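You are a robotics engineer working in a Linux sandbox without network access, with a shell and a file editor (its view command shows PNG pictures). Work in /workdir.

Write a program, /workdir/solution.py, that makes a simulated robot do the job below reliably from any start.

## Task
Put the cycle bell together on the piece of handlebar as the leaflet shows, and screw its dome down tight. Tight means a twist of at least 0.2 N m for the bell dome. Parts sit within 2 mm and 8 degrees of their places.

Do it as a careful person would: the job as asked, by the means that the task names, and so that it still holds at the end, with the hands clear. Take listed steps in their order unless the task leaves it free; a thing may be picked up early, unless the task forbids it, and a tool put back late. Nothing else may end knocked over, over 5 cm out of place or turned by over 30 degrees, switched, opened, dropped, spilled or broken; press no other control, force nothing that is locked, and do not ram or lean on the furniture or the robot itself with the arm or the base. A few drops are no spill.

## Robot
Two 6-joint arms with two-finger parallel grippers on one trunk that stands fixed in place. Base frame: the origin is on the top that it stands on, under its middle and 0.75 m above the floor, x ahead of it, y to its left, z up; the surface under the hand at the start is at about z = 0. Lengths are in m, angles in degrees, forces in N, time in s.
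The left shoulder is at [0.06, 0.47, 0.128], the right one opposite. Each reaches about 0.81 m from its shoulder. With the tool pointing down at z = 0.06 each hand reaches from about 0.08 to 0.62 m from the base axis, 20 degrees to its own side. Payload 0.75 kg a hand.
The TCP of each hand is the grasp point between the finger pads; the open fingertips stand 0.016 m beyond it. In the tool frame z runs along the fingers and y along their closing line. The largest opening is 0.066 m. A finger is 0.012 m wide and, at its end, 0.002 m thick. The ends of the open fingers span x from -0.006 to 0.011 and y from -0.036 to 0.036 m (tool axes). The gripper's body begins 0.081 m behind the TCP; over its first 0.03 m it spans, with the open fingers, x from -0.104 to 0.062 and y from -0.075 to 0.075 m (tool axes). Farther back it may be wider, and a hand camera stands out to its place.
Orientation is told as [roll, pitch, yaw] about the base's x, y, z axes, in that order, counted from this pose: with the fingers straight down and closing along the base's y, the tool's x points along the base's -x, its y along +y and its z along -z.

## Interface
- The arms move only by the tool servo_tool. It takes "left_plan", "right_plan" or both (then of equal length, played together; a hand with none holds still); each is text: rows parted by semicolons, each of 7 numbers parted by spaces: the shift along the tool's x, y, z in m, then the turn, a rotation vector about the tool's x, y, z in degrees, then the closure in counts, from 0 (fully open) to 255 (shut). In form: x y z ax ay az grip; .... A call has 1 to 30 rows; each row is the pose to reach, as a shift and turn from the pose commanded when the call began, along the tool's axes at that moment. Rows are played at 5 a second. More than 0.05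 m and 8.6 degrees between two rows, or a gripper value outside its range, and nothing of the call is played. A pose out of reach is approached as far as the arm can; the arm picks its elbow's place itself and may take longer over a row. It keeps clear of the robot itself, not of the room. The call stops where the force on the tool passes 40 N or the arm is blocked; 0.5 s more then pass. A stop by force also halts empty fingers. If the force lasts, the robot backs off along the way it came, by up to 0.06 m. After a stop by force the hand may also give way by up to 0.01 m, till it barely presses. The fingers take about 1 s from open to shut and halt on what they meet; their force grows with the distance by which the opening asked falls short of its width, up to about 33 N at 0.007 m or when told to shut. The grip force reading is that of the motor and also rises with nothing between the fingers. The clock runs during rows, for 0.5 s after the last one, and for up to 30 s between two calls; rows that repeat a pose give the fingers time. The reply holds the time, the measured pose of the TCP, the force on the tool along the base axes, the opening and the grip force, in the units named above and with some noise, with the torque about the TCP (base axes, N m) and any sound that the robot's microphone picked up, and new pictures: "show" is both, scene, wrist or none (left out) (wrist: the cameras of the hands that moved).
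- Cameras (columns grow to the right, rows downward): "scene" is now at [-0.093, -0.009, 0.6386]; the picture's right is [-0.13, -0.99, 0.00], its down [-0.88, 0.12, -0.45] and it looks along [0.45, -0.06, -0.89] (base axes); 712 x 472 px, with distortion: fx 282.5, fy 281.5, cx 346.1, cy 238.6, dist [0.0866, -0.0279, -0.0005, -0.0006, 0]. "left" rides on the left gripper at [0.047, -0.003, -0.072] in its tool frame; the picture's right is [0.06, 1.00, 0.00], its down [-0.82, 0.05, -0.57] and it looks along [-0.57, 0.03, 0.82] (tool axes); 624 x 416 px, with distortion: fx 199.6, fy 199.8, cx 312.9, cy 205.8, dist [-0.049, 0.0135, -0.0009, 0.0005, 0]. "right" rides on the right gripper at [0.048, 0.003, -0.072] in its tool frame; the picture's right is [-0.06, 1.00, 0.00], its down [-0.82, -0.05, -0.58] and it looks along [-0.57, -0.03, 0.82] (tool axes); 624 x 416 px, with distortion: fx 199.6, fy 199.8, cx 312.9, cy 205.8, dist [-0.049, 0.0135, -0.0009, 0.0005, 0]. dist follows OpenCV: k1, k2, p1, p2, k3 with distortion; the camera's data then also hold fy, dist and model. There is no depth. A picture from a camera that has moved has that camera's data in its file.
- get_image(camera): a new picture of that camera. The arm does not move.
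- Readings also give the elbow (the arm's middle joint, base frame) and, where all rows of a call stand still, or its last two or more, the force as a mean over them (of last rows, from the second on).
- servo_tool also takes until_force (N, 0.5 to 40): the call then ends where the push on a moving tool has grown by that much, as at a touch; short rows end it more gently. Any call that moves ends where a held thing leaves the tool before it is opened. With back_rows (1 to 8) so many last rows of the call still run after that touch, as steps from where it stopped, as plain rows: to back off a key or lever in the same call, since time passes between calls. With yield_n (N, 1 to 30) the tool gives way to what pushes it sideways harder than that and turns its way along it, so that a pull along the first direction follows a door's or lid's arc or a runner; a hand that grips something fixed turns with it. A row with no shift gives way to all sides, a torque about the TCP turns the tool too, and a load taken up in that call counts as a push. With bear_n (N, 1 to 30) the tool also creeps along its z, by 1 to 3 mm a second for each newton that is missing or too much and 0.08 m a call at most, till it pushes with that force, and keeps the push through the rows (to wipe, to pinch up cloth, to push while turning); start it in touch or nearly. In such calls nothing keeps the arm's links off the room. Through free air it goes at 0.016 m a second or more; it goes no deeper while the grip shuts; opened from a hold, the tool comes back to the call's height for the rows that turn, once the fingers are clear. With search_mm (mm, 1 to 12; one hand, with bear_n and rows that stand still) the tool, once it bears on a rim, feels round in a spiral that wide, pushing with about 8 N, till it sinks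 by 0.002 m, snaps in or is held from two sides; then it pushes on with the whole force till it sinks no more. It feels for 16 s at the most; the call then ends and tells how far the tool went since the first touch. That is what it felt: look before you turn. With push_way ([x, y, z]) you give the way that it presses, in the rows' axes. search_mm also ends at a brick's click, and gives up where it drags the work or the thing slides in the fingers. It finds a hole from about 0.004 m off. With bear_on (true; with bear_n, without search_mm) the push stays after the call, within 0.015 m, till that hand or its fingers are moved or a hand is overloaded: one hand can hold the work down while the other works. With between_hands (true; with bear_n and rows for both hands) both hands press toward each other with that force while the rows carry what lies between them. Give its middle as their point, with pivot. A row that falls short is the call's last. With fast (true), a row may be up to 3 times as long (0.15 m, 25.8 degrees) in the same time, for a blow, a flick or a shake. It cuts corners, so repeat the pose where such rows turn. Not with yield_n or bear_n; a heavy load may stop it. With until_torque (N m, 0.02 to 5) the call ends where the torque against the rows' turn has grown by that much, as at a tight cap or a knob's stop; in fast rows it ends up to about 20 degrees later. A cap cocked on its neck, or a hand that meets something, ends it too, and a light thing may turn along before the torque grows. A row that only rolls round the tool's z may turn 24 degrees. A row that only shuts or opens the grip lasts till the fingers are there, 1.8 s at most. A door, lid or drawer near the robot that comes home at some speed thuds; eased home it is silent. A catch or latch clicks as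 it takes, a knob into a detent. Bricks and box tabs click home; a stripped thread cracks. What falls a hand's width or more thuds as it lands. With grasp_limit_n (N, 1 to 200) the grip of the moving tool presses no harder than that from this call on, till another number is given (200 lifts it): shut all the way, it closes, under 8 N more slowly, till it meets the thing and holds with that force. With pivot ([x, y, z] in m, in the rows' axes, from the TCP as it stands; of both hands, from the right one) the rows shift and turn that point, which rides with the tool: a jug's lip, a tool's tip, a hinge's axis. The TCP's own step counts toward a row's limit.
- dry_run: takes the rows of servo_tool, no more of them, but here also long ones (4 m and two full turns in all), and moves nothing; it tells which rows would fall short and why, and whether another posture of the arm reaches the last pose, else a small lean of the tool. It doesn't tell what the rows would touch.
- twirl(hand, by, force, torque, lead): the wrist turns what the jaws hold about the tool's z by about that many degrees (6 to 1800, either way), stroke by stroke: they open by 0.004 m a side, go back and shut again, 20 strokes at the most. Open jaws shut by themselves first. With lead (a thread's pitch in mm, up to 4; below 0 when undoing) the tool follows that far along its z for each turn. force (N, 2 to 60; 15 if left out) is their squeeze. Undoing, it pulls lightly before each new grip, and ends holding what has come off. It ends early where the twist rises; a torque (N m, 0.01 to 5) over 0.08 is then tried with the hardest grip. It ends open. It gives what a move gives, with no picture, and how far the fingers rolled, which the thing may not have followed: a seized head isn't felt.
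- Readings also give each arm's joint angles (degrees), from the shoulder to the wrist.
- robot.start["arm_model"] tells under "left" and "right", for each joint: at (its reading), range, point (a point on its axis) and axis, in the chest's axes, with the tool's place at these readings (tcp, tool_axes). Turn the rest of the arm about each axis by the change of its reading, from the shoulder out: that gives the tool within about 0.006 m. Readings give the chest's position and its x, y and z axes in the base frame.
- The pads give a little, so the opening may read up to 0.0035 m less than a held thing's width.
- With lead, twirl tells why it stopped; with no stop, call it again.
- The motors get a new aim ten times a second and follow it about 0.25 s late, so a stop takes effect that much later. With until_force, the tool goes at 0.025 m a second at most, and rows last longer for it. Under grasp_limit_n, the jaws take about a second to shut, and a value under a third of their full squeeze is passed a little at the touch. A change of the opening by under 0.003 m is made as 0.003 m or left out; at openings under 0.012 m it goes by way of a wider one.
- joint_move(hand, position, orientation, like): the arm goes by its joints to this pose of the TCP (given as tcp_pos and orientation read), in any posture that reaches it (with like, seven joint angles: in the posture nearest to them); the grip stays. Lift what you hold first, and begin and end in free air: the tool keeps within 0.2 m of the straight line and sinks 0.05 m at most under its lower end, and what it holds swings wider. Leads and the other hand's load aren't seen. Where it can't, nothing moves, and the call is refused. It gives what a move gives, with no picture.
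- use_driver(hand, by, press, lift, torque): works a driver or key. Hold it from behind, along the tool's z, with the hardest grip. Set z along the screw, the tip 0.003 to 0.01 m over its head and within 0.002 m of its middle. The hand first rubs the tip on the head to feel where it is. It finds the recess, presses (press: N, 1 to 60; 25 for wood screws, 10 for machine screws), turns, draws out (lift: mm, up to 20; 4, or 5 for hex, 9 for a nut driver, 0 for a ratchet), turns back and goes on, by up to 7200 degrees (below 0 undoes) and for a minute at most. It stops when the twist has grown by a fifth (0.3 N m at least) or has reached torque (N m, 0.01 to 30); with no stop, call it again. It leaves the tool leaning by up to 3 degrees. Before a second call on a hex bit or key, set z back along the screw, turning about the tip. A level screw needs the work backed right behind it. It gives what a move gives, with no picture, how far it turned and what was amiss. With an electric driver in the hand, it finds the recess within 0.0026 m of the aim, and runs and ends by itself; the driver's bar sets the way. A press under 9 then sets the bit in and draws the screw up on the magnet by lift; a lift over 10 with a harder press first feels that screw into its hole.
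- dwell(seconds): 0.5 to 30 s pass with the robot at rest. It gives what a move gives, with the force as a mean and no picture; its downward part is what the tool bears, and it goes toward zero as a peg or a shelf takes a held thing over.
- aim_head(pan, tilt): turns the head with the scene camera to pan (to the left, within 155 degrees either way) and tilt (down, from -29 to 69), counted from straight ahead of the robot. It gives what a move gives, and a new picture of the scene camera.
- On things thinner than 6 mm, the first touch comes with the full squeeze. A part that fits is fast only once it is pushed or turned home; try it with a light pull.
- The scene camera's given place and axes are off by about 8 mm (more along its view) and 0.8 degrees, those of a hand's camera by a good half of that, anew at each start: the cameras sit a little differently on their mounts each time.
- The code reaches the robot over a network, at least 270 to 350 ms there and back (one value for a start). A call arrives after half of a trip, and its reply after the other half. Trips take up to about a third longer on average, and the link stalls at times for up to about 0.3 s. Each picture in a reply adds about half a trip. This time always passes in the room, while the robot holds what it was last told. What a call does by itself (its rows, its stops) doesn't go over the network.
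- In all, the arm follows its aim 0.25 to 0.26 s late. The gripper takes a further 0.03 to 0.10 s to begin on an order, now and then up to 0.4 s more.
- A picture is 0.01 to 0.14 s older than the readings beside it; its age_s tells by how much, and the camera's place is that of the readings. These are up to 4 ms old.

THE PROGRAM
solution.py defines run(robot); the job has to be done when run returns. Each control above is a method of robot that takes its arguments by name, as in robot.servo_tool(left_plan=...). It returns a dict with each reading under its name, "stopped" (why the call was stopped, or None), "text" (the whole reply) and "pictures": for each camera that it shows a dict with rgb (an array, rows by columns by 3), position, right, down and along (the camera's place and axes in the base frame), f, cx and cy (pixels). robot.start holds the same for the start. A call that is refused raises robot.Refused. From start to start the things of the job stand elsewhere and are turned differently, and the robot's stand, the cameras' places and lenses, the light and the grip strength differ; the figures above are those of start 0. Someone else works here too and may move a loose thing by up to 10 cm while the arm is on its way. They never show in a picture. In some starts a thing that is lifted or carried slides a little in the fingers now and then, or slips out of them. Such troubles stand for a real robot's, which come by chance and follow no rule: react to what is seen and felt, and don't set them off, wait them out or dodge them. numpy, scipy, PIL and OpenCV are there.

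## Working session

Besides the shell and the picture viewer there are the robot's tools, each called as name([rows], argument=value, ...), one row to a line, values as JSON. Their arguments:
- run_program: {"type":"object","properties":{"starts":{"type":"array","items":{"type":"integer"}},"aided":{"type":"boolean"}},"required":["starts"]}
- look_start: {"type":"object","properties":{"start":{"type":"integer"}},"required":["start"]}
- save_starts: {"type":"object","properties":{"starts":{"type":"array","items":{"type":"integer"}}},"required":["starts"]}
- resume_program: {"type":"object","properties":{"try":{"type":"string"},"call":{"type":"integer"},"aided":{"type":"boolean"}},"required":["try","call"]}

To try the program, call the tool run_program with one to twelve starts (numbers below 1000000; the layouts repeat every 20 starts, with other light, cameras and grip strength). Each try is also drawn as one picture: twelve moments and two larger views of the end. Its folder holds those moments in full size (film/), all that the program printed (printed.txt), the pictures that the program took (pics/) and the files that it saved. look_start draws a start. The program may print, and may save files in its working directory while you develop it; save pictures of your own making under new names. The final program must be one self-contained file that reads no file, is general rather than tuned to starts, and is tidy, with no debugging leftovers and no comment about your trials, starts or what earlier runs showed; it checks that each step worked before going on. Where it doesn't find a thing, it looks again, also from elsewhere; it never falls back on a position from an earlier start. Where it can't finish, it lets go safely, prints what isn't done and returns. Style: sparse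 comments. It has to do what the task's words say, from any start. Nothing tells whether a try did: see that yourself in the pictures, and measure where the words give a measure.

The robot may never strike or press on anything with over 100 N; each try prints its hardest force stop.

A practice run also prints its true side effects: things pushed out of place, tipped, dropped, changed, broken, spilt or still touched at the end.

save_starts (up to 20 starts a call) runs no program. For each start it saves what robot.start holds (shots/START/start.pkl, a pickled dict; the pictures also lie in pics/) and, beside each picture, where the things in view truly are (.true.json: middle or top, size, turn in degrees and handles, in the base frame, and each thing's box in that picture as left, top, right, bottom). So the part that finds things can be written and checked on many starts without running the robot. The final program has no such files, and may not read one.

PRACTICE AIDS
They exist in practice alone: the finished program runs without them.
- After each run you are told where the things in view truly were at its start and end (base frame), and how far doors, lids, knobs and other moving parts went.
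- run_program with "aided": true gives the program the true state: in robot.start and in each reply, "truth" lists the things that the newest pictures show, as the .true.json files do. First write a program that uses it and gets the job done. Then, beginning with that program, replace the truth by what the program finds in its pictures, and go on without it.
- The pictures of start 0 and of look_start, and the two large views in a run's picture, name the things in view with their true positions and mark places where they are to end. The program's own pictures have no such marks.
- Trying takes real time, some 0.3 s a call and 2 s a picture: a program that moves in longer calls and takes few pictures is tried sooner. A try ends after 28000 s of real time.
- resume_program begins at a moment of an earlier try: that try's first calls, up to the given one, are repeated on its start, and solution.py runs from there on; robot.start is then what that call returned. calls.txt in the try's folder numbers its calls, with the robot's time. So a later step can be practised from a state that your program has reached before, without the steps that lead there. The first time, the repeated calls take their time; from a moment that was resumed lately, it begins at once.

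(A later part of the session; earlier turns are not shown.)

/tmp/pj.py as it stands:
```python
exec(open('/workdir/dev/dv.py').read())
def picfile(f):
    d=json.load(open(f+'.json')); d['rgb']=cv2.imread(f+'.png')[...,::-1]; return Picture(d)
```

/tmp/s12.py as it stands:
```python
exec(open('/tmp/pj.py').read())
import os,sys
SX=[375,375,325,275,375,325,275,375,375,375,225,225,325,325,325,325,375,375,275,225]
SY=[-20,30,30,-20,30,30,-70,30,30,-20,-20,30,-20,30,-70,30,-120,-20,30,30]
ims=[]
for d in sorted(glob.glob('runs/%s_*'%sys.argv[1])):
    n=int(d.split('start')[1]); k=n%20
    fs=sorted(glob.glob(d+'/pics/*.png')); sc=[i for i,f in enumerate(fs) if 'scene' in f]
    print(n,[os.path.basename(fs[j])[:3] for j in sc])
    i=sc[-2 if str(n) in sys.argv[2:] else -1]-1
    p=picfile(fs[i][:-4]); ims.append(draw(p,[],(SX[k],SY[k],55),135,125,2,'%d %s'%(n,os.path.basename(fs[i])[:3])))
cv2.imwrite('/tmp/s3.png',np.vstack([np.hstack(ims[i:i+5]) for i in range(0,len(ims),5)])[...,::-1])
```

View /tmp/s3.png

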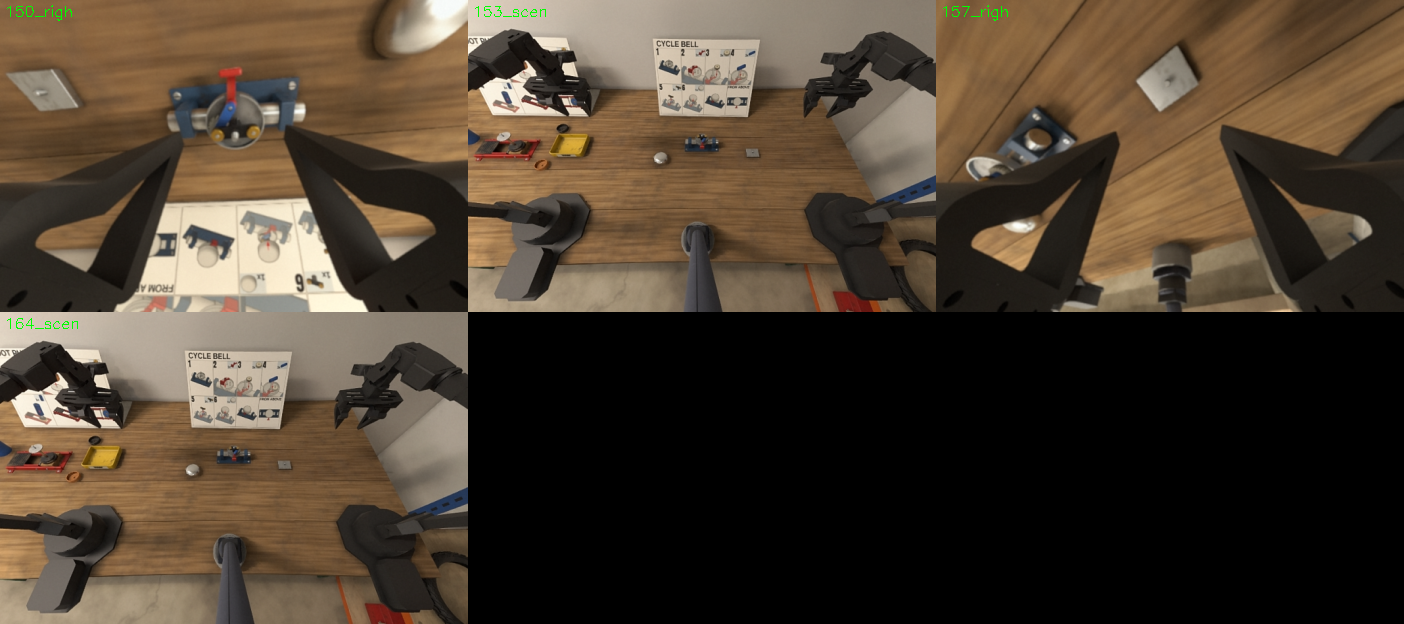

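run_program(starts=[8110,8111,8112,8113,8114,8115,8116,8117,8118,8119])

```text
start 8110: the program ran to its end; ended at 663 s after 244 calls; force stops 0; side effects: none; picture: runs/052_start8110/film.png
truly, at the start (base frame, m): red thumb lever middle [0.188, -0.147, 0.008], turned 41.0 degrees; cream gear wheel middle [0.275, 0.183, 0.005], turned -119.0 degrees; blue gear bridge middle [0.242, -0.107, 0.003], turned -71.0 degrees; bell striker middle [0.284, -0.038, 0.011], turned 38.0 degrees; bell dome middle [0.015, -0.151, 0.015], turned 100.0 degrees; bell leaflet middle [0.449, -0.011, 0.133], turned -90.0 degrees; striker rest middle [0.185, -0.23, 0.01], turned -90.0 degrees
truly, at the end (base frame, m): red thumb lever middle [0.201, -0.023, 0.054], turned -89.0 degrees; cream gear wheel middle [0.225, -0.035, 0.051], turned -120.0 degrees; blue gear bridge middle [0.216, -0.029, 0.06], turned 146.0 degrees; bell striker middle [0.225, -0.02, 0.06], turned -90.0 degrees; bell dome middle [0.225, -0.02, 0.068], turned -15.0 degrees; scrap tray middle [0.22, 0.52, 0.013], turned -90.0 degrees; striker rest middle [0.185, -0.23, 0.01], turned -90.0 degrees; cracked seal middle [0.315, 0.59, 0.007], turned -90.0 degrees; new seal middle [0.13, 0.6, 0.007], turned -90.0 degrees; pump leaflet middle [0.489, 0.71, 0.133], turned -90.0 degrees; bell leaflet middle [0.449, -0.011, 0.133], turned -90.0 degrees
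Trouble: the thumb lever has moved.
The bell is together; its dome took a twist of 0.48 N m.

start 8111: the program ran to its end; ended at 593 s after 220 calls; force stops 0; side effects: none; picture: runs/052_start8111/film.png
truly, at the start (base frame, m): red thumb lever middle [0.261, 0.229, 0.008], turned -62.0 degrees; cream gear wheel middle [0.211, -0.118, 0.005], turned 39.0 degrees; blue gear bridge middle [0.285, -0.017, 0.003], turned -107.0 degrees; bell striker middle [0.172, 0.095, 0.011], turned 82.0 degrees; bell dome middle [0.021, 0.147, 0.015], turned 39.0 degrees; bell leaflet middle [0.463, 0.069, 0.133], turned -94.0 degrees; striker rest middle [0.185, -0.18, 0.01], turned -90.0 degrees; scrap tray middle [0.22, 0.57, 0.013], turned -90.0 degrees; cracked seal middle [0.315, 0.64, 0.007], turned -90.0 degrees
truly, at the end (base frame, m): red thumb lever middle [0.201, 0.027, 0.054], turned -88.0 degrees; bell dome middle [0.225, 0.03, 0.068], turned -36.0 degrees; scrap tray middle [0.22, 0.57, 0.013], turned -90.0 degrees; striker rest middle [0.185, -0.18, 0.01], turned -90.0 degrees; bell leaflet middle [0.463, 0.069, 0.133], turned -94.0 degrees; cracked seal middle [0.315, 0.64, 0.007], turned -90.0 degrees; new seal middle [0.13, 0.65, 0.007], turned -90.0 degrees; pump leaflet middle [0.489, 0.76, 0.133], turned -90.0 degrees
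The bell is together; its dome took a twist of 0.64 N m.

start 8112: the program ran to its end; ended at 945 s after 326 calls; force stops 0; side effects: none; picture: runs/052_start8112/film.png
truly, at the start (base frame, m): red thumb lever middle [0.215, -0.029, 0.008], turned 91.0 degrees; cream gear wheel middle [0.39, -0.005, 0.005], turned 101.0 degrees; blue gear bridge middle [0.267, -0.139, 0.003], turned -63.0 degrees; bell striker middle [0.395, -0.084, 0.011], turned -66.0 degrees; bell dome middle [0.402, 0.09, 0.015], turned -25.0 degrees; striker rest middle [0.285, -0.23, 0.01], turned -90.0 degrees; bell leaflet middle [0.589, -0.02, 0.133], turned -90.0 degrees
truly, at the end (base frame, m): red thumb lever middle [0.301, -0.023, 0.054], turned -92.0 degrees; bell dome middle [0.325, -0.02, 0.068], turned -103.0 degrees; scrap tray middle [0.32, 0.52, 0.013], turned -90.0 degrees; striker rest middle [0.285, -0.23, 0.01], turned -90.0 degrees; cracked seal middle [0.415, 0.59, 0.007], turned -90.0 degrees; new seal middle [0.23, 0.6, 0.007], turned -90.0 degrees; bell leaflet middle [0.589, -0.02, 0.133], turned -90.0 degrees; pump leaflet middle [0.589, 0.71, 0.133], turned -90.0 degrees
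Trouble: the left hand was stopped on its way.
The bell is together; its dome took a twist of 0.44 N m.

start 8113: the program ran to its end; ended at 596 s after 229 calls; force stops 0; side effects: none; picture: runs/052_start8113/film.png
truly, at the start (base frame, m): red thumb lever middle [0.159, 0.106, 0.008], turned 138.0 degrees; cream gear wheel middle [0.444, -0.174, 0.005], turned 77.0 degrees; blue gear bridge middle [0.389, 0.03, 0.003], turned -108.0 degrees; bell striker middle [0.417, 0.165, 0.011], turned -159.0 degrees; bell dome middle [0.255, -0.043, 0.015], turned 49.0 degrees; striker rest middle [0.285, -0.18, 0.01], turned -90.0 degrees; bell leaflet middle [0.591, 0.036, 0.133], turned -88.0 degrees
truly, at the end (base frame, m): red thumb lever middle [0.301, 0.026, 0.054], turned -86.0 degrees; bell dome middle [0.325, 0.03, 0.068], turned 0.0 degrees; scrap tray middle [0.32, 0.57, 0.013], turned -90.0 degrees; striker rest middle [0.285, -0.18, 0.01], turned -90.0 degrees; cracked seal middle [0.415, 0.64, 0.007], turned -90.0 degrees; new seal middle [0.23, 0.65, 0.007], turned -90.0 degrees; bell leaflet middle [0.591, 0.036, 0.133], turned -88.0 degrees
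The bell is together; its dome took a twist of 0.48 N m.

start 8114: the program ran to its end; ended at 737 s after 260 calls; force stops 0; side effects: none; picture: runs/052_start8114/film.png
truly, at the start (base frame, m): red thumb lever middle [0.208, 0.094, 0.008], turned 70.0 degrees; cream gear wheel middle [0.259, -0.054, 0.005], turned -124.0 degrees; blue gear bridge middle [0.365, -0.125, 0.003], turned -66.0 degrees; bell striker middle [0.277, 0.08, 0.011], turned -120.0 degrees; bell dome middle [0.438, -0.051, 0.015], turned -29.0 degrees; striker rest middle [0.285, -0.28, 0.01], turned -90.0 degrees; bell leaflet middle [0.589, -0.07, 0.133], turned -90.0 degrees
truly, at the end (base frame, m): red thumb lever middle [0.301, -0.073, 0.054], turned -90.0 degrees; cream gear wheel middle [0.325, -0.084, 0.051], turned 113.0 degrees; blue gear bridge middle [0.316, -0.079, 0.06], turned 145.0 degrees; bell striker middle [0.325, -0.07, 0.06], turned -90.0 degrees; bell dome middle [0.325, -0.07, 0.068], turned -133.0 degrees; scrap tray middle [0.32, 0.47, 0.013], turned -90.0 degrees; striker rest middle [0.285, -0.28, 0.01], turned -90.0 degrees; cracked seal middle [0.415, 0.54, 0.007], turned -90.0 degrees; new seal middle [0.23, 0.55, 0.007], turned -90.0 degrees; pump leaflet middle [0.589, 0.66, 0.133], turned -90.0 degrees; bell leaflet middle [0.589, -0.07, 0.133], turned -90.0 degrees
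Trouble: the right hand does not get to its place.
Trouble: the gear wheel has moved.
Trouble: the gear wheel is not where it was seen.
The bell is together; its dome took a twist of 0.45 N m.

start 8115: the program ran to its end; ended at 573 s after 221 calls; force stops 0; side effects: none; picture: runs/052_start8115/film.png
truly, at the start (base frame, m): red thumb lever middle [0.197, 0.239, 0.008], turned 91.0 degrees; cream gear wheel middle [0.376, 0.108, 0.005], turned -125.0 degrees; blue gear bridge middle [0.302, -0.082, 0.003], turned -53.0 degrees; bell striker middle [0.237, -0.066, 0.011], turned -18.0 degrees; bell dome middle [0.205, 0.065, 0.015], turned -12.0 degrees; striker rest middle [0.285, -0.18, 0.01], turned -90.0 degrees; bell leaflet middle [0.529, 0.094, 0.133], turned -89.0 degrees; scrap tray middle [0.32, 0.57, 0.013], turned -90.0 degrees
truly, at the end (base frame, m): red thumb lever middle [0.301, 0.027, 0.054], turned -90.0 degrees; bell dome middle [0.325, 0.03, 0.068], turned -23.0 degrees; scrap tray middle [0.32, 0.57, 0.013], turned -90.0 degrees; striker rest middle [0.285, -0.18, 0.01], turned -90.0 degrees; bell leaflet middle [0.529, 0.094, 0.133], turned -89.0 degrees; cracked seal middle [0.415, 0.64, 0.007], turned -90.0 degrees; new seal middle [0.23, 0.65, 0.007], turned -90.0 degrees
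The bell is together; its dome took a twist of 0.68 N m.

start 8116: the program ran to its end; ended at 521 s after 196 calls; force stops 0; side effects: none; picture: runs/052_start8116/film.png
truly, at the start (base frame, m): red thumb lever middle [0.506, -0.072, 0.008], turned -60.0 degrees; cream gear wheel middle [0.369, 0.156, 0.005], turned -79.0 degrees; blue gear bridge middle [0.3, -0.229, 0.003], turned -44.0 degrees; bell striker middle [0.168, -0.172, 0.011], turned 10.0 degrees; bell dome middle [0.143, -0.06, 0.015], turned 23.0 degrees; striker rest middle [0.335, -0.33, 0.01], turned -90.0 degrees; bell leaflet middle [0.649, -0.205, 0.133], turned -90.0 degrees
truly, at the end (base frame, m): red thumb lever middle [0.351, -0.123, 0.054], turned -89.0 degrees; cream gear wheel middle [0.375, -0.135, 0.051], turned -29.0 degrees; blue gear bridge middle [0.365, -0.129, 0.06], turned -34.0 degrees; bell dome middle [0.375, -0.12, 0.068], turned -20.0 degrees; scrap tray middle [0.37, 0.42, 0.013], turned -90.0 degrees; striker rest middle [0.335, -0.33, 0.01], turned -90.0 degrees; new seal middle [0.28, 0.5, 0.007], turned -90.0 degrees; cracked seal middle [0.465, 0.49, 0.007], turned -90.0 degrees; bell leaflet middle [0.649, -0.205, 0.133], turned -90.0 degrees; pump leaflet middle [0.639, 0.61, 0.133], turned -90.0 degrees
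The bell is together; its dome took a twist of 0.50 N m.

start 8117: the program ran to its end; ended at 679 s after 252 calls; force stops 0; side effects: none; picture: runs/052_start8117/film.png
truly, at the start (base frame, m): red thumb lever middle [0.295, 0.053, 0.008], turned 45.0 degrees; cream gear wheel middle [0.402, 0.064, 0.005], turned -6.0 degrees; blue gear bridge middle [0.38, -0.158, 0.003], turned -61.0 degrees; bell striker middle [0.31, 0.123, 0.011], turned -73.0 degrees; bell dome middle [0.265, -0.042, 0.015], turned 156.0 degrees; striker rest middle [0.335, -0.23, 0.01], turned -90.0 degrees; bell leaflet middle [0.595, -0.141, 0.133], turned -102.0 degrees
truly, at the end (base frame, m): red thumb lever middle [0.351, -0.023, 0.054], turned -89.0 degrees; cream gear wheel middle [0.375, -0.034, 0.051], turned 25.0 degrees; blue gear bridge middle [0.365, -0.028, 0.06], turned -35.0 degrees; bell striker middle [0.375, -0.02, 0.06], turned 90.0 degrees; bell dome middle [0.375, -0.02, 0.068], turned 157.0 degrees; striker rest middle [0.335, -0.23, 0.01], turned -90.0 degrees; scrap tray middle [0.37, 0.52, 0.013], turned -90.0 degrees; new seal middle [0.28, 0.6, 0.007], turned -90.0 degrees; cracked seal middle [0.465, 0.59, 0.007], turned -90.0 degrees; bell leaflet middle [0.595, -0.141, 0.133], turned -102.0 degrees
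Trouble: the gear bridge has moved.
The bell is together; its dome took a twist of 0.60 N m.

start 8118: the program ran to its end; ended at 616 s after 234 calls; force stops 0; side effects: none; picture: runs/052_start8118/film.png
truly, at the start (base frame, m): red thumb lever middle [0.346, -0.048, 0.008], turned 93.0 degrees; cream gear wheel middle [0.237, -0.126, 0.005], turned 178.0 degrees; blue gear bridge middle [0.215, -0.076, 0.003], turned -42.0 degrees; bell striker middle [0.166, 0.066, 0.011], turned 144.0 degrees; bell dome middle [0.092, -0.154, 0.015], turned 158.0 degrees; striker rest middle [0.235, -0.18, 0.01], turned -90.0 degrees; bell leaflet middle [0.498, 0.048, 0.133], turned -95.0 degrees
truly, at the end (base frame, m): red thumb lever middle [0.251, 0.027, 0.054], turned -88.0 degrees; bell dome middle [0.275, 0.03, 0.068], turned 169.0 degrees; scrap tray middle [0.27, 0.57, 0.013], turned -90.0 degrees; striker rest middle [0.235, -0.18, 0.01], turned -90.0 degrees; cracked seal middle [0.365, 0.64, 0.007], turned -90.0 degrees; bell leaflet middle [0.498, 0.048, 0.133], turned -95.0 degrees; new seal middle [0.18, 0.65, 0.007], turned -90.0 degrees
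The bell is together; its dome took a twist of 0.47 N m.

start 8119: the program ran to its end; ended at 623 s after 238 calls; force stops 0; side effects: none; picture: runs/052_start8119/film.png
truly, at the start (base frame, m): red thumb lever middle [0.316, 0.211, 0.008], turned -61.0 degrees; cream gear wheel middle [0.063, 0.082, 0.005], turned -28.0 degrees; blue gear bridge middle [0.217, -0.094, 0.003], turned -45.0 degrees; bell striker middle [0.37, -0.142, 0.011], turned 34.0 degrees; bell dome middle [0.164, 0.213, 0.015], turned 149.0 degrees; bell leaflet middle [0.467, 0.108, 0.133], turned -92.0 degrees; striker rest middle [0.185, -0.18, 0.01], turned -90.0 degrees; scrap tray middle [0.22, 0.57, 0.013], turned -90.0 degrees; cracked seal middle [0.315, 0.64, 0.007], turned -90.0 degrees
truly, at the end (base frame, m): red thumb lever middle [0.201, 0.027, 0.054], turned -91.0 degrees; bell dome middle [0.225, 0.03, 0.068], turned 151.0 degrees; scrap tray middle [0.22, 0.57, 0.013], turned -90.0 degrees; striker rest middle [0.185, -0.18, 0.01], turned -90.0 degrees; bell leaflet middle [0.467, 0.108, 0.133], turned -92.0 degrees; cracked seal middle [0.315, 0.64, 0.007], turned -90.0 degrees; new seal middle [0.13, 0.65, 0.007], turned -90.0 degrees; pump leaflet middle [0.489, 0.76, 0.133], turned -90.0 degrees
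The bell is together; its dome took a twist of 0.64 N m.
```

```bash
cd /workdir; python3 /tmp/s12.py 052 8112; cp /tmp/s3.png /tmp/s4.png; grep -n -i "stopp\|left the\|thud\|sound" runs/05[12]_*/calls.txt | cut -c1-220 | head -40; head -3 runs/052_start8112/calls.txt | cut -c1-200
```

```text
8110 ['000', '003', '004', '030', '070', '119', '148', '189']
8111 ['000', '004', '005', '054', '091', '122', '149']
8112 ['000', '003', '004', '056', '094', '120', '145', '173']
8113 ['000', '004', '005', '066', '124', '153', '181']
8114 ['000', '004', '005', '042', '087', '107', '121', '153', '186', '215']
8115 ['000', '003', '004', '051', '104', '146', '173']
8116 ['000', '003', '004', '049', '092', '116', '143']
8117 ['000', '004', '005', '059', '104', '113', '164', '193']
8118 ['000', '004', '005', '074', '114', '145', '177']
8119 ['000', '003', '004', '073', '107', '143', '195']
1 2.4 s servo_tool
2 4.7 s servo_tool
3 6.0 s aim_head
```

View /tmp/s4.png

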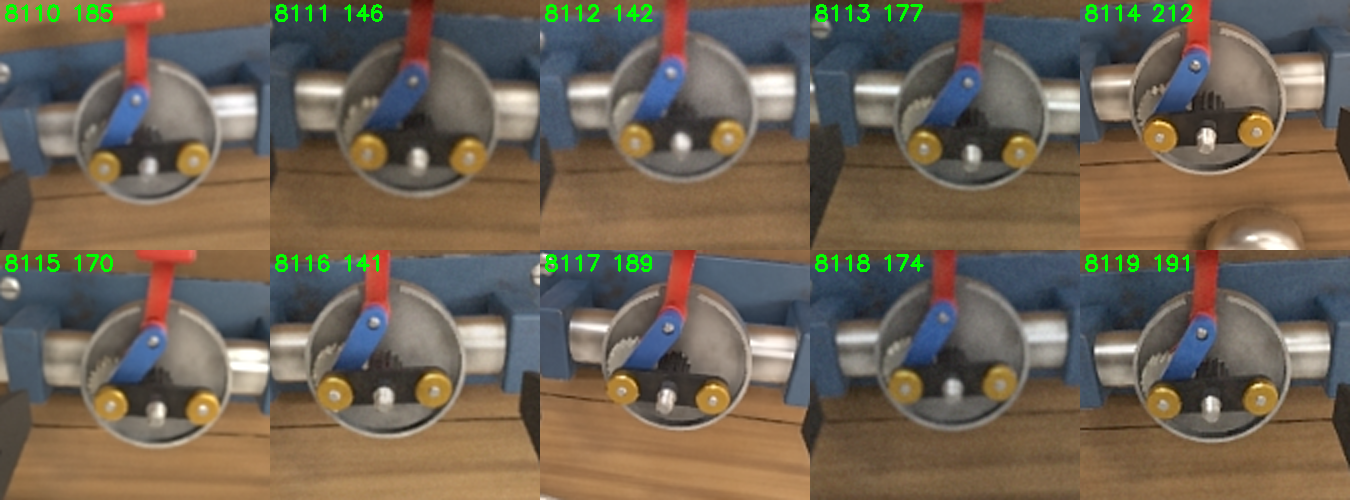

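```bash
cd /workdir; cat > /tmp/s14.py <<'E'
import glob,os,cv2,numpy as np
def sheet(d,a,b,n):
    fs=[f for f in sorted(glob.glob(f'runs/{d}/pics/*.png')) if a<=int(os.path.basename(f)[:3])<=b]
    print(d,[os.path.basename(f)[:5] for f in fs])
    fs=fs[-n:]
    ims=[cv2.putText(cv2.resize(cv2.imread(f),(390,260),interpolation=cv2.INTER_AREA),d[-4:]+' '+os.path.basename(f)[:5],(4,16),0,.5,(0,255,0),1) for f in fs]
    while len(ims)%4: ims.append(np.zeros_like(ims[0]))
    return np.vstack([np.hstack(ims[i:i+4]) for i in range(0,len(ims),4)])
cv2.imwrite('/tmp/s3.png',np.vstack([sheet('052_start8112',150,180,8),sheet('052_start8114',5,46,8)]))
E
python3 /tmp/s14.py; sed -n '160,176p' runs/052_start8112/calls.txt | tr '\n' ';'; echo; sed -n '28,43p' runs/052_start8114/calls.txt | tr '\n' ';'; echo; grep -n -B12 -A3 "stopped on its way\|does not get to its place" solution.py | cut -c1-150
```

```text
052_start8112 ['150_l', '151_l', '154_l', '155_l', '157_l', '160_l', '161_l', '164_l', '165_l', '173_s', '175_l', '176_l', '177_l']
052_start8114 ['005_s', '006_r', '008_r', '009_r', '010_r', '012_r', '015_r', '016_r', '019_r', '022_r', '024_r', '042_s', '046_r']
160 484.6 s servo_tool;161 486.9 s servo_tool;162 490.7 s servo_tool;163 492.4 s servo_tool;164 493.9 s servo_tool;165 497.2 s servo_tool;166 498.5 s servo_tool;167 503.8 s servo_tool;168 507.7 s servo_tool;169 515.3 s servo_tool;170 519.4 s servo_tool;171 525.3 s servo_tool;172 530.1 s servo_tool;173 532.6 s servo_tool;174 548.4 s servo_tool;175 554.0 s servo_tool;176 558.9 s servo_tool;
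28 84.6 s servo_tool;29 87.4 s servo_tool;30 88.8 s aim_head;31 93.8 s servo_tool;32 98.7 s servo_tool;33 101.3 s servo_tool;34 105.6 s servo_tool;35 107.9 s servo_tool;36 109.9 s servo_tool;37 112.7 s servo_tool;38 113.9 s servo_tool;39 115.5 s servo_tool;40 117.2 s servo_tool;41 119.0 s servo_tool;42 121.2 s servo_tool;43 123.7 s servo_tool;
1195-                + [Thing(shape, pose, 39 if shape is MAST else 15) for shape, pose in ROBOT] + [Thing(LEAFLET, self.leaflet, 25)]
1196-                + [Thing(part.shape, pose, max(near, 8)) for part, pose in self.places.items() if part is not but])
1197-
1198-    def nearest_arm(self, point):
1199-        return min(self.arms, key=lambda arm: np.linalg.norm(point - shoulder(arm.hand)) + 60 * (arm.stand is None))
1200-
1201-    # ------------------------------------------------------------ moving
1202-
1203-    def travel(self, arm, target, load=None, look=True):
1204-        points = load.points() if load else gripper_points(round(arm.width))
1205-        arm.failures += 1
1206-        if not arm.follow(route(arm, target, points, self.obstacles(arm)), look):
1207:            raise Trouble("the %s hand was stopped on its way" % arm.hand)
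1208-        arm.failures -= 1
1209-
1210-    def park(self, arm):
--
1467-        return way, final
1468-
1469-    # ------------------------------------------------------------ picking and laying down
1470-
1471-    def close_in(self, arm, tool, within=1.2):
1472-        for k in range(8):
1473-            done = arm.move(tool, .6 if k else 1.5)
1474-            miss = (arm.tool - tool)[:3, 3]
1475-            if np.hypot(*miss[:2]) < within + .15 * k and -2.5 < miss[2] < 1 + .15 * k + 2 * arm.bears:
1476-                return
1477-            if not done or arm.push > 20 or k and (np.hypot(*miss[:2]) > 5 or arm.bears and miss[2] > 5):
1478-                break
1479:        raise Trouble("the %s hand does not get to its place" % arm.hand)
1480-
1481-    def pick(self, part, way):
1482-        self.take_turn(way.arm)
```

View /tmp/s3.png

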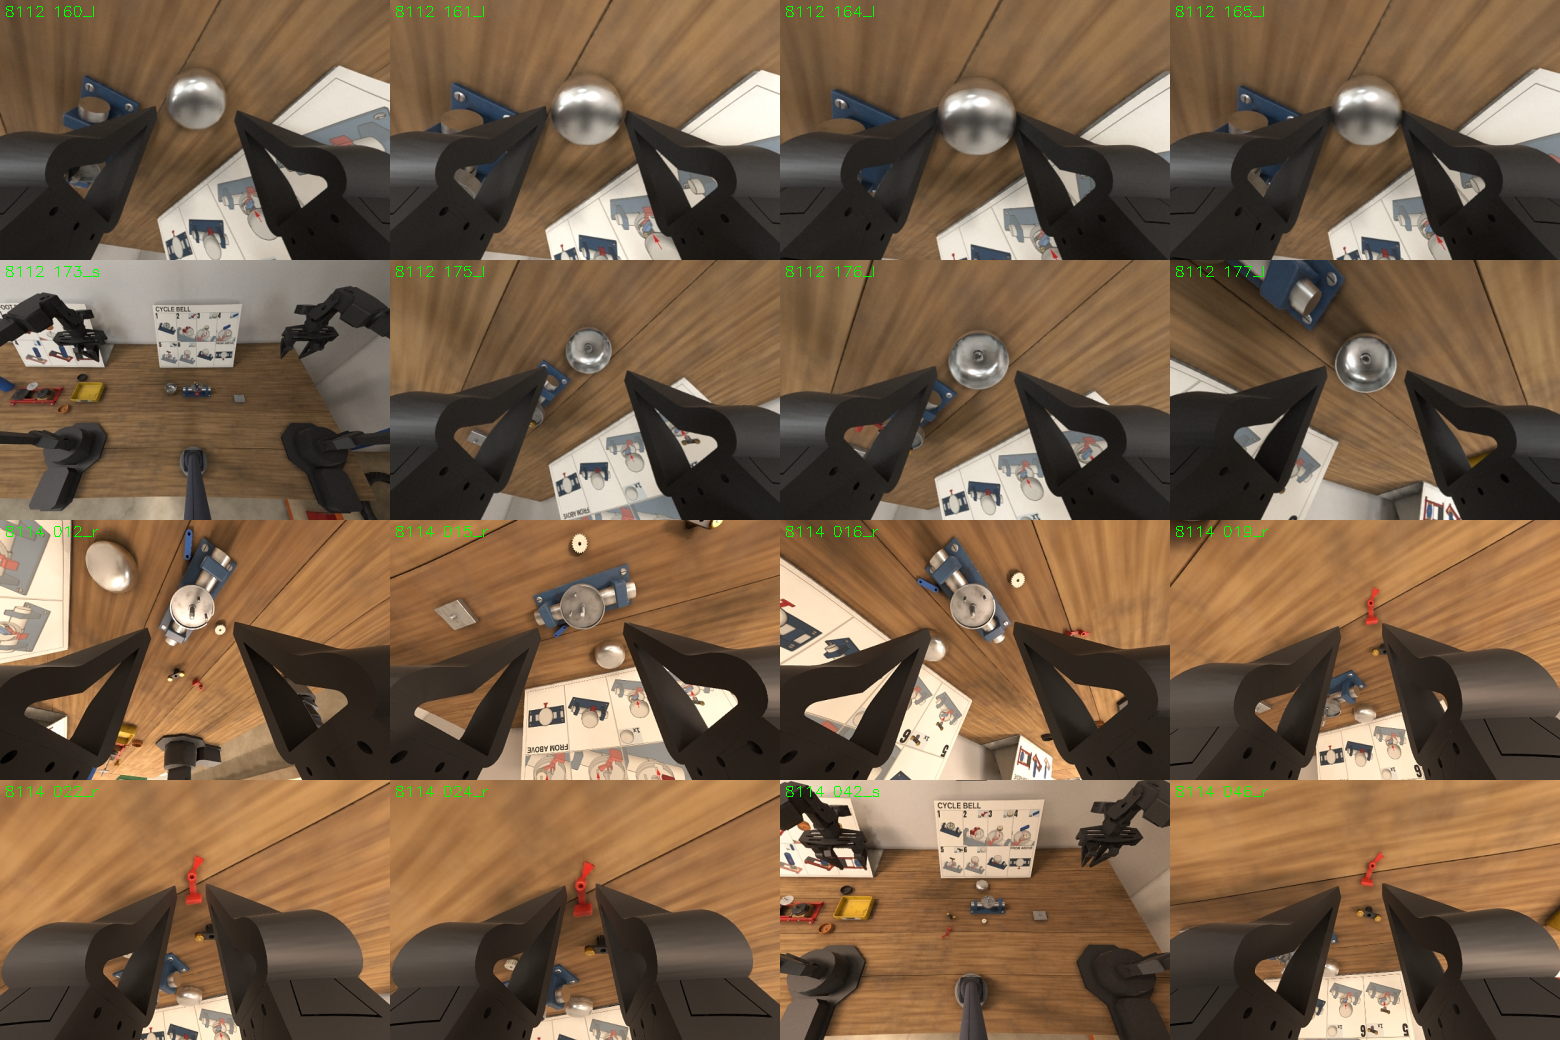

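```bash
cd /workdir; sed -n '1481,1805p' solution.py
```

```text
    def pick(self, part, way):
        self.take_turn(way.arm)
        arm, pose, hold = way.arm, way.start.pose, inv(way.start.pose) @ way.start.tool
        planned = apply(inv(hold), way.hold.grip[:3]) - TIP
        # Till it has worked a hold counts as failed, though only a little before the fingers have tried it.
        way.hold.failures += .2
        arm.open(way.start.opening)
        self.travel(arm, arm.within_reach(backed(pose @ hold, 32)))
        pose = self.refit(arm, part, pose, 12)
        arm.move(backed(pose @ hold, 10), 5, look=True)
        pose = self.refit(arm, part, pose, 6)
        way.hold.failures += .8
        for _ in range(3):
            self.close_in(arm, pose @ hold)
            arm.relax()
            load = Load(arm, part, way.hold, pose)
            self.fallen.add(part)
            arm.shut(look=True)
            load.look(first=True)
            miss = load.contact - planned
            if load.quality > .25 * self.strictness and abs(miss[0]) < 3 and miss[2] < 2.5:
                break
            arm.open(way.start.opening, look=True)
            pose = self.refit(arm, part, load.pose, 6)
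        else:
            raise Trouble("the %s gives no good grip" % part.name)
        self.load = load
        del self.places[part]
        arm.move(raised(arm.tool, 20) if pose[2, 3] > 35 else backed(arm.tool, 20), 4, look=True)
        load.look()
        return load

    def let_go(self, arm, upward):
        self.load = None
        arm.relax()
        arm.open(min(WIDE, arm.width + 1 + SPARE_TO_LET_GO))
        near, far = [raised(arm.tool, by) if upward else backed(arm.tool, by) for by in (12, 30)]
        arm.follow(arm.line(arm.tool, near, 1.5) + arm.line(near, arm.within_reach(far), 8))

    def put_down(self, load, pose, look=True):
        arm, part = load.arm, load.part

        def over(tool, height):
            return raised(tool, height - clearance(tool, load.points()))

        self.travel(arm, over(load.tool_for(pose), 14), load, look)
        if look:
            load.look()
        arm.move(over(load.tool_for(pose), 8), 2)
        for _ in range(4):
            if clearance(arm.tool, load.points()) > .8 and not arm.bears:
                arm.move(over(arm.tool, -.5), 1.2, touch=True)
        if not load.is_held:
            raise Trouble("the %s slipped out" % part.name)
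        self.places[part] = at(*(load.pose - pose)[:2, 3]) @ pose
        if look and tilt_of(pose) < 1 and part.lowest(load.pose) < 2.5:
            self.fallen.discard(part)
        self.let_go(arm, False)

    def set_aside(self, load):
        """Lays a part down on a free spot, as it is held."""
        arm, part = load.arm, load.part
        if gap(load.pose, arm.stand) < 45:
            arm.move(arm.within_reach(raised(arm.tool, max(0, HOVER - part.lowest(load.pose)))), 3, touch=True)
        things, hold = self.obstacles(arm, part, 12), Hold(load.hold.grip, 0)
        hold.pose, tipped = inv(load.held), frame(load.pose[:3, :3])
        spots = sorted(self.free_spots(part), key=lambda spot: gap(spot, load.pose))[:12]
        for rest, falls in [(rest, False) for rest in part.rests] + [(raised(tipped, -part.lowest(tipped)), True)]:
            for spot in spots:
                poses = [spot @ pose @ twin for pose, twin in product(part.headings(rest, 30), part.twins)]
                best = min((option(arm, hold, pose, things, SPARES, 20, falls) for pose in poses), key=lambda o: o.cost)
                if best.cost < (NO_WAY if falls else 7):
                    return self.put_down(load, best.pose, look=False)
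        raise Trouble("there is no room for the %s" % part.name)

    # ------------------------------------------------------------ mounting

    def offset(self, load, goal):
        """Looks; gives the goal in the base frame and the held part's shift and turn from it."""
        load.look(free=(load.pose - goal)[2, 3] > max(load.part.entry - 7, 3))
        stand = self.sight(load.arm, load)
        seen = inv(stand) @ load.pose
        return stand @ goal, (seen - goal)[:3, 3], np.linalg.norm(untwist(inv(goal) @ seen)[3:])

    def line_up(self, load, goal):
        """Brings a part to just over its pin; gives the goal in the base frame and the part's height over it."""
        arm, part = load.arm, load.part
        for k in range(9):
            target, shift, askew = self.offset(load, goal)
            tool, aside, over = load.tool_for(raised(target, SLIDE)), np.hypot(*shift[:2]), shift[2] - part.entry
            crowded = crowding(apply(tool, gripper_points(round(arm.width))), self.obstacles(arm, part, 1))
            if load.quality < .2 or strain(arm, tool) + crowded >= NO_WAY or tilt_of(tool @ DOWN) > 50:
                raise Trouble("the %s sits badly in the fingers" % part.name)
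            if aside < .4 + .06 * k and .5 < over < 7 and askew < 2.5 or aside < 2 and over < -3:
                break
            height = over if over > 10 and (aside > 4 or askew > 5) else np.clip(over - 1, 2.5, 7)
            arm.move(load.tool_for(raised(target, part.entry + height)), .5 if abs(over - height) < 3 else 2, look=True)
        return target, shift[2]

    def insert(self, load, goal):
        """Lowers a part onto its pin; if it comes to rest on the pin's top, tries again a little along the line of sight."""
        arm, entry = load.arm, load.part.entry
        self.travel(arm, arm.within_reach(load.tool_for(raised(arm.stand @ goal, HOVER - goal[2, 3]))), load)
        sight = unit((inv(arm.stand) @ arm.tool)[:2, 0])
        for nudge in (0, 0, 1, -1):
            target, height = self.line_up(load, at(*sight * nudge) @ goal)
            for _ in range(5):
                inside = height < entry - 2.5
                lower, step = (-1, 1.5) if inside else (max(entry - 6, -1), .6)
                arm.move(load.tool_for(raised(target, lower)), step, look=True, touch=True)
                target, (_, _, height), _ = self.offset(load, goal)
                if height < 1.2 or arm.push > 12 and inside or arm.bears and (height > entry - 2.5 or inside and height < 4.5):
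                    break
            if height < max(entry - 7, min(4.5, entry - 2.5)):
                return
            arm.move(raised(arm.tool, entry + 5 - height), 1.5, look=True, touch=True)
        raise Trouble("the %s does not go onto its pin" % load.part.name)

    def mount(self, part):
        near, self.lost_at = self.lost_at, None
        self.checked = self.checked and near is None or not self.seated
        self.seek(part, near)
        for _ in range(6):
            way, final = self.choose(part)
            if final and not self.checked:
                self.verify()
                way, final = self.choose(part)
            load = self.pick(part, way)
            if final:
                self.checked = False
                goal = min([part.goal @ twin for twin in part.twins], key=lambda g: abs(wrap(yaw_of(g) - yaw_of(way.end.pose))))
                self.insert(load, goal)
                self.let_go(load.arm, True)
                self.seated[part] = goal
                self.fallen.discard(part)
                return
            self.put_down(load, way.end.pose)
            way.hold.failures -= 1
        raise Trouble("the %s could not be brought into a good grip" % part.name)

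    # ------------------------------------------------------------ checking and straightening

    def review(self, arm, part, yaw):
        """Looks at the bell with the hand turned to yaw; gives the poses on the stand of the part and the lever, where seen."""
        point = apply(arm.stand, (-8, 0, 60))
        spins = wrap(yaw - arm.heading(point) + np.array([0, 25, -25]))
        arm.open(WIDE)
        picture = self.look_at(arm, point, (50, 65, 85), spins, False)
        stand, seen = self.sight(arm), {}
        for other in {part, LEVER} if picture else ():
            goal, axes = stand @ self.seated[other], level_axes(other.shape, stand @ self.seated[other])
            axes[:2, 3] = goal[:2, 3]
            sigma = (.7, .7, 2, 2, 4 if part is LEVER else 2, 12) if other is part else (.3, .3, .5, .5, .5, 12)
            yaws = range(-30, 31, 10) if other is LEVER else range(-75, 91, 15) if other is STRIKER else [0]
            starts = [raised(goal, z) @ at(yaw=turned) for z in ((0, 4) if other is part else (0,)) for turned in yaws]
            others = self.fixtures(stand, other)[1:]
            fit = max([picture.fit(other.shape, start, sigma, (4, 3, 2, 2), others, axes=axes) for start in starts], key=evidence)
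            if fit.quality > .3 and fit.seen > 15:
                seen[other] = inv(stand) @ fit.pose
        return seen

    def straighten(self, part, seen):
        """Turns a part on its pin, from where it is seen to its place."""
        goal, ways = self.seated[part], []
        askew = wrap(yaw_of(seen) - yaw_of(goal), part.period)
        for arm in self.arms:
            things, pose = self.obstacles(arm, part, 5), self.stand_for(arm) @ goal @ at(yaw=askew)
            holds = [hold for hold in holds_on(part) if abs(hold.lean) <= 36 and hold.grip.handle == (part is LEVER)]
            for hold, start in options(arm, part, pose, things, holds).items():
                end = option(arm, hold, start.pose @ at(yaw=-askew), things, SPARES[1:], 20)
                ways.append(Way(start.cost + end.cost + (arm.stand is None), arm, hold, start, end))
        cost, arm, hold, start, _ = cheapest(ways)
        if cost >= NO_WAY:
            raise Trouble("the %s cannot be reached to be turned" % part.name)
        place = inv(self.stand_for(arm)) @ start.pose
        self.take_turn(arm)
        arm.open(start.opening)
        self.travel(arm, arm.within_reach(backed(arm.stand @ place @ hold.pose, 25)))
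        arc = [place @ at(yaw=-yaw) @ hold.pose for yaw in np.linspace(0, askew, int(abs(askew) / 3) + 3)]
        stand = self.sight(arm)
        self.close_in(arm, stand @ arc[0])
        arm.shut(8)
        arm.follow([arm.solve(stand @ tool) for tool in arc], touch=True)
        # The open hand finds its place more exactly; closing there centres the part.
        arm.open(hold.grip.width + SPARES[1], look=True)
        self.close_in(arm, self.sight(arm) @ arc[-1], .5)
        arm.shut(8)
        self.let_go(arm, False)

    def verify(self):
        """Sees that the part last put on is down on its pin and that all stands straight."""
        part, down = PARTS[len(self.seated) - 1], False
        # The lever lies tipped on its pin till the bridge is on, and the height of the flat bridge is hard to see.
        high, tipped = (4.5, 9) if part in (LEVER, BRIDGE) else (2.5, 6)
        for yaw, allowed in ((0, 4.5), (70, 5), (-70, 5.5), (0, 6), (180, 6.5), (0, 7)):
            arm = min(self.arms, key=lambda a: gap(a.tool, self.stand) + 1000 * (a.stand is None))
            seen = self.review(arm, part, yaw)
            down = down or part in seen and seen[part][2, 3] < part.goal[2, 3] + high and tilt_of(seen[part]) < tipped
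            if not down and yaw == -70 and self.turned == 0:
                del self.seated[part]
                self.fallen.add(part)
                self.lost_at = self.stand[:3, 3]
                raise Trouble("the %s is not seated" % part.name)
            askew = [p for p in (LEVER, STRIKER) if p in seen and abs(wrap(yaw_of(seen[p]) - yaw_of(p.goal), p.period)) > allowed]
            if down and askew:
                self.straighten(askew[0], seen[askew[0]])
            elif down and part in seen and LEVER in seen:
                self.checked = True
                return
        raise Trouble("the parts are not seen to sit straight")

    # ------------------------------------------------------------ screwing

    def over_dome(self, arm, stand, height):
        """The tool's pose at the start of a stroke, with its fingertips at a height on the dome as it was put on."""
        pose = stand @ raised(DOME.goal, height + TIP[2]) @ DOWN
        return pose @ at(yaw=-STROKE - arm.solve(pose)[5])

    def tighten(self, arm):
        """Turns on in small steps with the hardest grip, till it is enough or the pads slip; gives the greatest twist felt."""
        arm.shut()
        twists = [min(arm.torque, 0.)]
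        while len(twists) < 24 and max(twists) - .15 < twists[-1] < ENOUGH and arm.aim[5] < JOINT_HIGH[5]:
            arm.roll(arm.aim[5] + 1.2, .6)
            twists.append(arm.torque)
        return max(twists)

    def screw(self):
        arm = max(self.arms, key=lambda a: slack(a.solve(self.over_dome(a, self.stand, 25))))
        self.take_turn(arm)
        arm.open(WIDE)
        self.travel(arm, arm.within_reach(self.over_dome(arm, arm.stand, 34)))
        drag = .1
        for _ in range(8):
            depth = 6 - min(self.turned, THREAD) / 450
            arm.move(self.over_dome(arm, self.sight(arm), depth + 14), 4, look=True)
            self.close_in(arm, self.over_dome(arm, self.sight(arm), depth))
            arm.relax()
            arm.shut(18)
            if abs(arm.width - 58) > 3:
                raise Trouble("the dome is not in the fingers")
            arm.relax(press=4 if self.turned < 400 else 1)
            start = arm.joints[5]
            free = arm.roll(STROKE, 10, until_torque=.2)
            self.turned += arm.joints[5] - start
            if free and self.turned < THREAD + 100:
                drag = np.clip(arm.torque, .05, .15)
            elif self.turned > THREAD / 2:
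                self.twist = self.tighten(arm) - drag
            else:
                # Stiff this early, the dome sits askew on its thread: it is turned back to start again.
                start = arm.joints[5]
                arm.roll(-STROKE, 10, until_torque=.4)
                self.turned = max(0, self.turned + arm.joints[5] - start)
            if self.twist < TIGHT:
                arm.relax()
            arm.open(WIDE)
            arm.move(arm.within_reach(raised(arm.tool, 20)), 4)
            if self.twist > TIGHT + .1:
                return
            arm.roll(-STROKE, 20)
        raise Trouble("the dome does not come tight")

    # ------------------------------------------------------------ the whole

    def recover(self):
        """Frees the hands after a step that did not work."""
        load = self.load
        if load is not None:
            load.arm.relax()
            if load.is_held:
                self.set_aside(load)
            else:
                self.load, self.lost_at = None, load.pose[:3, 3]
        for arm in self.arms:
            if arm.tool[2, 3] < 130 and (load is None or arm.grip == 255):
                arm.relax()
                if arm.grip == 255 and load is None:
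                    arm.open(min(WIDE, arm.width + 8))
                arm.move(arm.within_reach(backed(arm.tool, 30)), 4, touch=True)

    def persist(self, step, *what, tries=18):
        """Repeats a step until it works; tells whether it did."""
        for k in range(tries):
            try:
                if k:
                    self.recover()
                step(*what)
                return True
            except Exception as trouble:
                print("Trouble: %s." % trouble)
        return False

    def assemble(self, part):
        while part not in self.seated:
            self.mount(PARTS[len(self.seated)])
        self.strictness = 1.
        for arm in self.arms:
            arm.failures = 0
        self.verify()

    def retire(self):
        if self.load is not None:
            self.let_go(self.load.arm, True)
        for arm in self.arms:
            self.park(arm)

    def work(self):
        undone = ["put on the " + part.name for part in PARTS] + ["screw the dome tight", "see that all sits straight"]
        steps = [(self.assemble, part) for part in PARTS] + [(self.screw,), (self.verify,)]
        if self.persist(self.find_stand, tries=2):
            while steps and self.persist(*steps.pop(0)):
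                undone.pop(0)
        if undone:
            self.persist(self.recover, tries=2)
        self.persist(self.retire, tries=3)
        if undone:
            print("Not done: %s." % "; ".join(undone))
        else:
            print("The bell is together; its dome took a twist of %.2f N m." % self.twist)


def run(robot):
    Job(robot).work()
```

```bash
cd /workdir; cat src/f_load.py; sed -n '385,410p' solution.py; grep -n "class Dome" -A32 solution.py
```

```text
# ---------------------------------------------------------------- a part in the fingers

class Load:
    def __init__(self, arm, part, hold, pose):
        self.arm, self.part, self.hold = arm, part, hold
        self.held = inv(arm.tool) @ pose
        self.held[1, 3] -= self.contact[1]
        self.settled, self.quality = self.held, 0.

    @property
    def pose(self):
        return self.arm.tool @ self.held

    @property
    def contact(self):
        """The middle of the grip, from the fingertips along the tool's axes."""
        return apply(self.held, self.hold.grip[:3]) - TIP

    @property
    def is_held(self):
        return self.arm.grip == 255 and self.arm.width > 1.5

    def tool_for(self, pose):
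        return pose @ inv(self.held)

    def points(self):
        return np.r_[gripper_points(round(self.arm.width)), apply(self.held, self.part.shape.skin)]

    def look(self, first=False, free=True):
        """Sees how the part sits in the fingers now; unless it is on its pin, it may have slid."""
        if not self.is_held or abs(self.arm.width - self.hold.grip.width + 1) > 3.5:
            raise Trouble("the %s is not properly in the fingers" % self.part.name)
        tool, picture, shape = self.arm.tool, self.arm.picture(), self.part.shape
        pads, guess = tool @ frame(None, TIP - [0, 0, 3]), tool @ self.settled
        fit = picture.fit(shape, guess, (1.2, .5, 1.5, 1.5, 2.5, 5) if first else (.7, .4, .7, .7, 1.5, 3), axes=pads)
        slides = [np.zeros(6)] + [sign * v for v in np.diag([3., 0, 3, 0, 14, 12])[[0, 2, 4, 5]] for sign in (-1, 1)]
        if fit.quality < .35:
            slides += [2 * v for v in slides[1:]]
        starts = [pads @ twist(v) @ inv(pads) @ guess for v in slides]
        slid = max([picture.fit(shape, guess, (3, .5, 2, 1.5, 10, 12), (6, 4, 3, 2, 2), start=start, axes=pads)
                    for start in starts], key=evidence)
        note("   held", untwist(inv(pads) @ fit.pose @ inv(guess) @ pads), fit.quality, "loose", untwist(inv(pads) @ slid.pose @ inv(guess) @ pads), slid.quality)
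        has_slid = free and slid.quality > max(.3, fit.quality * 1.15 + .05) and slid.seen > .6 * fit.seen
        note("   SLID") if has_slid else None
        fit = slid if has_slid else fit
        self.held, self.quality = inv(tool) @ fit.pose, fit.quality
        if has_slid or first:
            self.settled = self.held


        span = (self.period or 1) if tilt_of(rest) < 1 else 360
        return [at(yaw=yaw) @ at(*-self.centre(rest)[:2]) @ rest for yaw in range(0, span, step)]


LEVER = Part("thumb lever", lever_shape(), "red", 18, 360, at(*FRONT_PIN, FLOOR, -5.8), PIN_TOP,
             [Grip(0, 0, 7, yaw, 8.7, 3, min(abs(yaw - 180) / 40, 1.5 + abs(wrap(yaw)) / 40)) for yaw in range(0, 360, 20)]
             + [Grip(-24.45, 0, 8, yaw, 16.2, 3, .5, True) for yaw in (0, 180)]
             + [Grip(-24.45, y, 10.5, yaw, 4.1, 3, 4, True) for yaw in (90, 270) for y in (-4, 4)],
             [(-.112, -.994, 0), (.16, .987, 0), (-1, 0, 0), (.173, 0, .985)])
GEAR = Part("gear wheel", gear_shape(), "pale", 9, 0, at(*SIDE_PIN, FLOOR), PIN_TOP, [Grip(0, 0, 6.7, 0, 18, 3.7)],
            [(.59, 0, -.81), (1, 0, 0), (.001, 0, 1)])
BRIDGE = Part("gear bridge", bridge_shape(), "blue", 8, 180, at(-9.5, -8.5, 56.2, -34.4), PIN_TOP,
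              [Grip(0, 0, 3.15, 90, 31, 2.6)] + [Grip(x, 0, 3.15, 0, 8, 2.6, .5 + abs(x) / 8) for x in (0, -8, 8)]
              + [Grip(x, 0, 3.15, 0, 6.3, 3, 2, True, 90) for x in (0, -9, 9)], [(0, 1, 0)])
STRIKER = Part("striker", striker_shape(), "brass", 20, 180, at(0, 0, 49, 90), POST_TOP,
               [Grip(0, 0, 16.6, 0, 11.5, 3.6), Grip(0, 0, 17.6, 90, 41, 4, .25), Grip(0, 0, 6, 90, 11.5, 3, 1, True)]
               + [Grip(x, 0, 18.6, 0, 6.8, 3, 5, True, 90) for x in (-15, 15)],
               [(0, 1, 0), (.001, 0, 1)])
DOME = Part("dome", Dome(), "pale", 29, 0, at(0, 0, 55.3), 61.3, [Grip(0, 0, 5, 0, 58.6, 3.4)], [(.001, 0, 1)])
REST = Part("striker rest", rest_shape(), "pale", 24, 180)
PARTS = LEVER, GEAR, BRIDGE, STRIKER, DOME


# ---------------------------------------------------------------- fitting shapes to pictures

Fit = namedtuple("Fit", "pose quality seen information")
216:class Dome(Shape):
217-    """A smooth convex body of revolution, known by its silhouette alone."""
218-
219-    def __init__(self, radius=29.3, skirt=10., height=29., power=2.35):
220-        super().__init__()
221-        a = np.linspace(0, np.pi / 2, 30)
222-        profile = [(radius, 0.)] + list(zip(radius * np.cos(a) ** (2 / power), skirt + (height - skirt) * np.sin(a) ** (2 / power)))
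223-        self.middle = np.array([0, 0, 14.])
224-        self.points = np.concatenate([np.c_[circle(r, n=120), np.full(120, z)] for r, z in profile])
225-        self.weight, self.signed = np.ones(len(self.points)), np.zeros(len(self.points))
226-        self.cue = np.tile(-2 * DARK, (len(self.points), 1))
227-        for r, z0, z1 in ((radius, 0, 19), (24, 19, 25), (15, 25, height)):
228-            self.prism(circle(r), z0, z1)
229-        self.skin = self.points[::7]
230-
231-    def visible(self, eye):
232-        axis = unit(self.middle - eye)
233-        u = unit(np.cross(axis, [.6, .8, 0]))
234-        across = circle(1, n=120) @ [u, np.cross(axis, u)]
235-        view = self.points - eye
236-        return (across @ (view / (view @ axis)[:, None]).T).argmax(1), np.cross(axis, across), across
237-
238-
239-FRONT_PIN, SIDE_PIN = (-19., -2.), (0., -15.)
240-FLOOR, RIM, PIN_TOP, POST_TOP = 46., 50.2, 63., 78.
241-
242-
243-def stand_shape():
244-    s = Shape(2.)
245-    s.prism(box(-28, 28, -72, 72), 0, 3.8, BLUE)
246-    for y in (43.4, -56.8):
247-        s.prism(box(-14.6, 14.6, 3.8, 42.2), y, y + 13.4, BLUE, ALONG_Y, weight=.3)
248-    s.prism(circle(11, 0, 29.2), -68, 68, PALE, ALONG_Y, weight=.2, signed=False)
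```

```bash
cd /workdir; cat dev/replay.py | head -70; grep -n "TIP =" solution.py; ls runs | tail -42 | tr '\n' ' '; grep -n "SLID" -B1 runs/049_start6112/printed.txt | cut -c1-200 | head -20
```

```text
import pickle,glob,cv2,numpy as np,types
class Done(BaseException): pass
def replay(run,upto=None,patch=None,src=None,quiet=True):
    """Runs a try's program on its logged replies; returns its namespace with JOB."""
    d=glob.glob(f'/workdir/runs/{run}')[0]
    start,log=pickle.load(open(d+'/log.pkl','rb'))
    code=open(src or d+'/solution.py').read().split('\n# DEV')[0]
    ns={'note':(lambda *a:None) if quiet else (lambda *a:print('[%d]'%R.n,*a)),'print':lambda *a:None}
    class R:
        n=0
        class Refused(Exception): pass
        def __getattr__(s,name):
            def f(**k):
                if R.n>=min(len(log),upto or 1e9): raise Done()
                o=log[R.n]; R.n+=1
                if o[0]!=name: print('differs at',R.n); raise Done()
                r=o[2]
                return {**r,'pictures':{c:{**p,'rgb':cv2.imdecode(p['rgb'],1)} for c,p in r.get('pictures',{}).items()}}
            return f
    R.start=start
    exec(compile(code,d+'/solution.py','exec'),ns); ns['R']=R; ns['LOG']=log
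    if patch: patch(ns)
    ns['JOB']=ns['Job'](R())
    try: ns['JOB'].work()
    except Done: pass
    return ns
303:TIP = np.array([3.3, 0, 15.7])
047_start5008 047_start5009 048_start6110 048_start6111 048_start6112 048_start6113 048_start6114 048_start6115 048_start6116 048_start6117 048_start6118 048_start6119 049_start370 049_start5006 049_start6110 049_start6112 050_start562 050_start565 050_start569 050_start573 050_start576 050_start578 051_start7000 051_start7001 051_start7002 051_start7003 051_start7004 051_start7005 051_start7006 051_start7007 051_start7008 051_start7009 052_start8110 052_start8111 052_start8112 052_start8113 052_start8114 052_start8115 052_start8116 052_start8117 052_start8118 052_start8119 
```

```bash
cd /workdir; grep -n "def pick" -A36 src/h_job.py | grep note; grep -n "Trouble" -B14 -A3 runs/049_start6112/printed.txt | cut -c1-190 | head -60
```

```text
120-            note("  width", arm.width, arm.reply[arm.hand + "_finger_force"], "miss", miss)
1:Trouble: the left hand was stopped on its way.
2-The bell is together; its dome took a twist of 0.44 N m.
3-calls 244 pics 105 t 682.1 cpu 72
```

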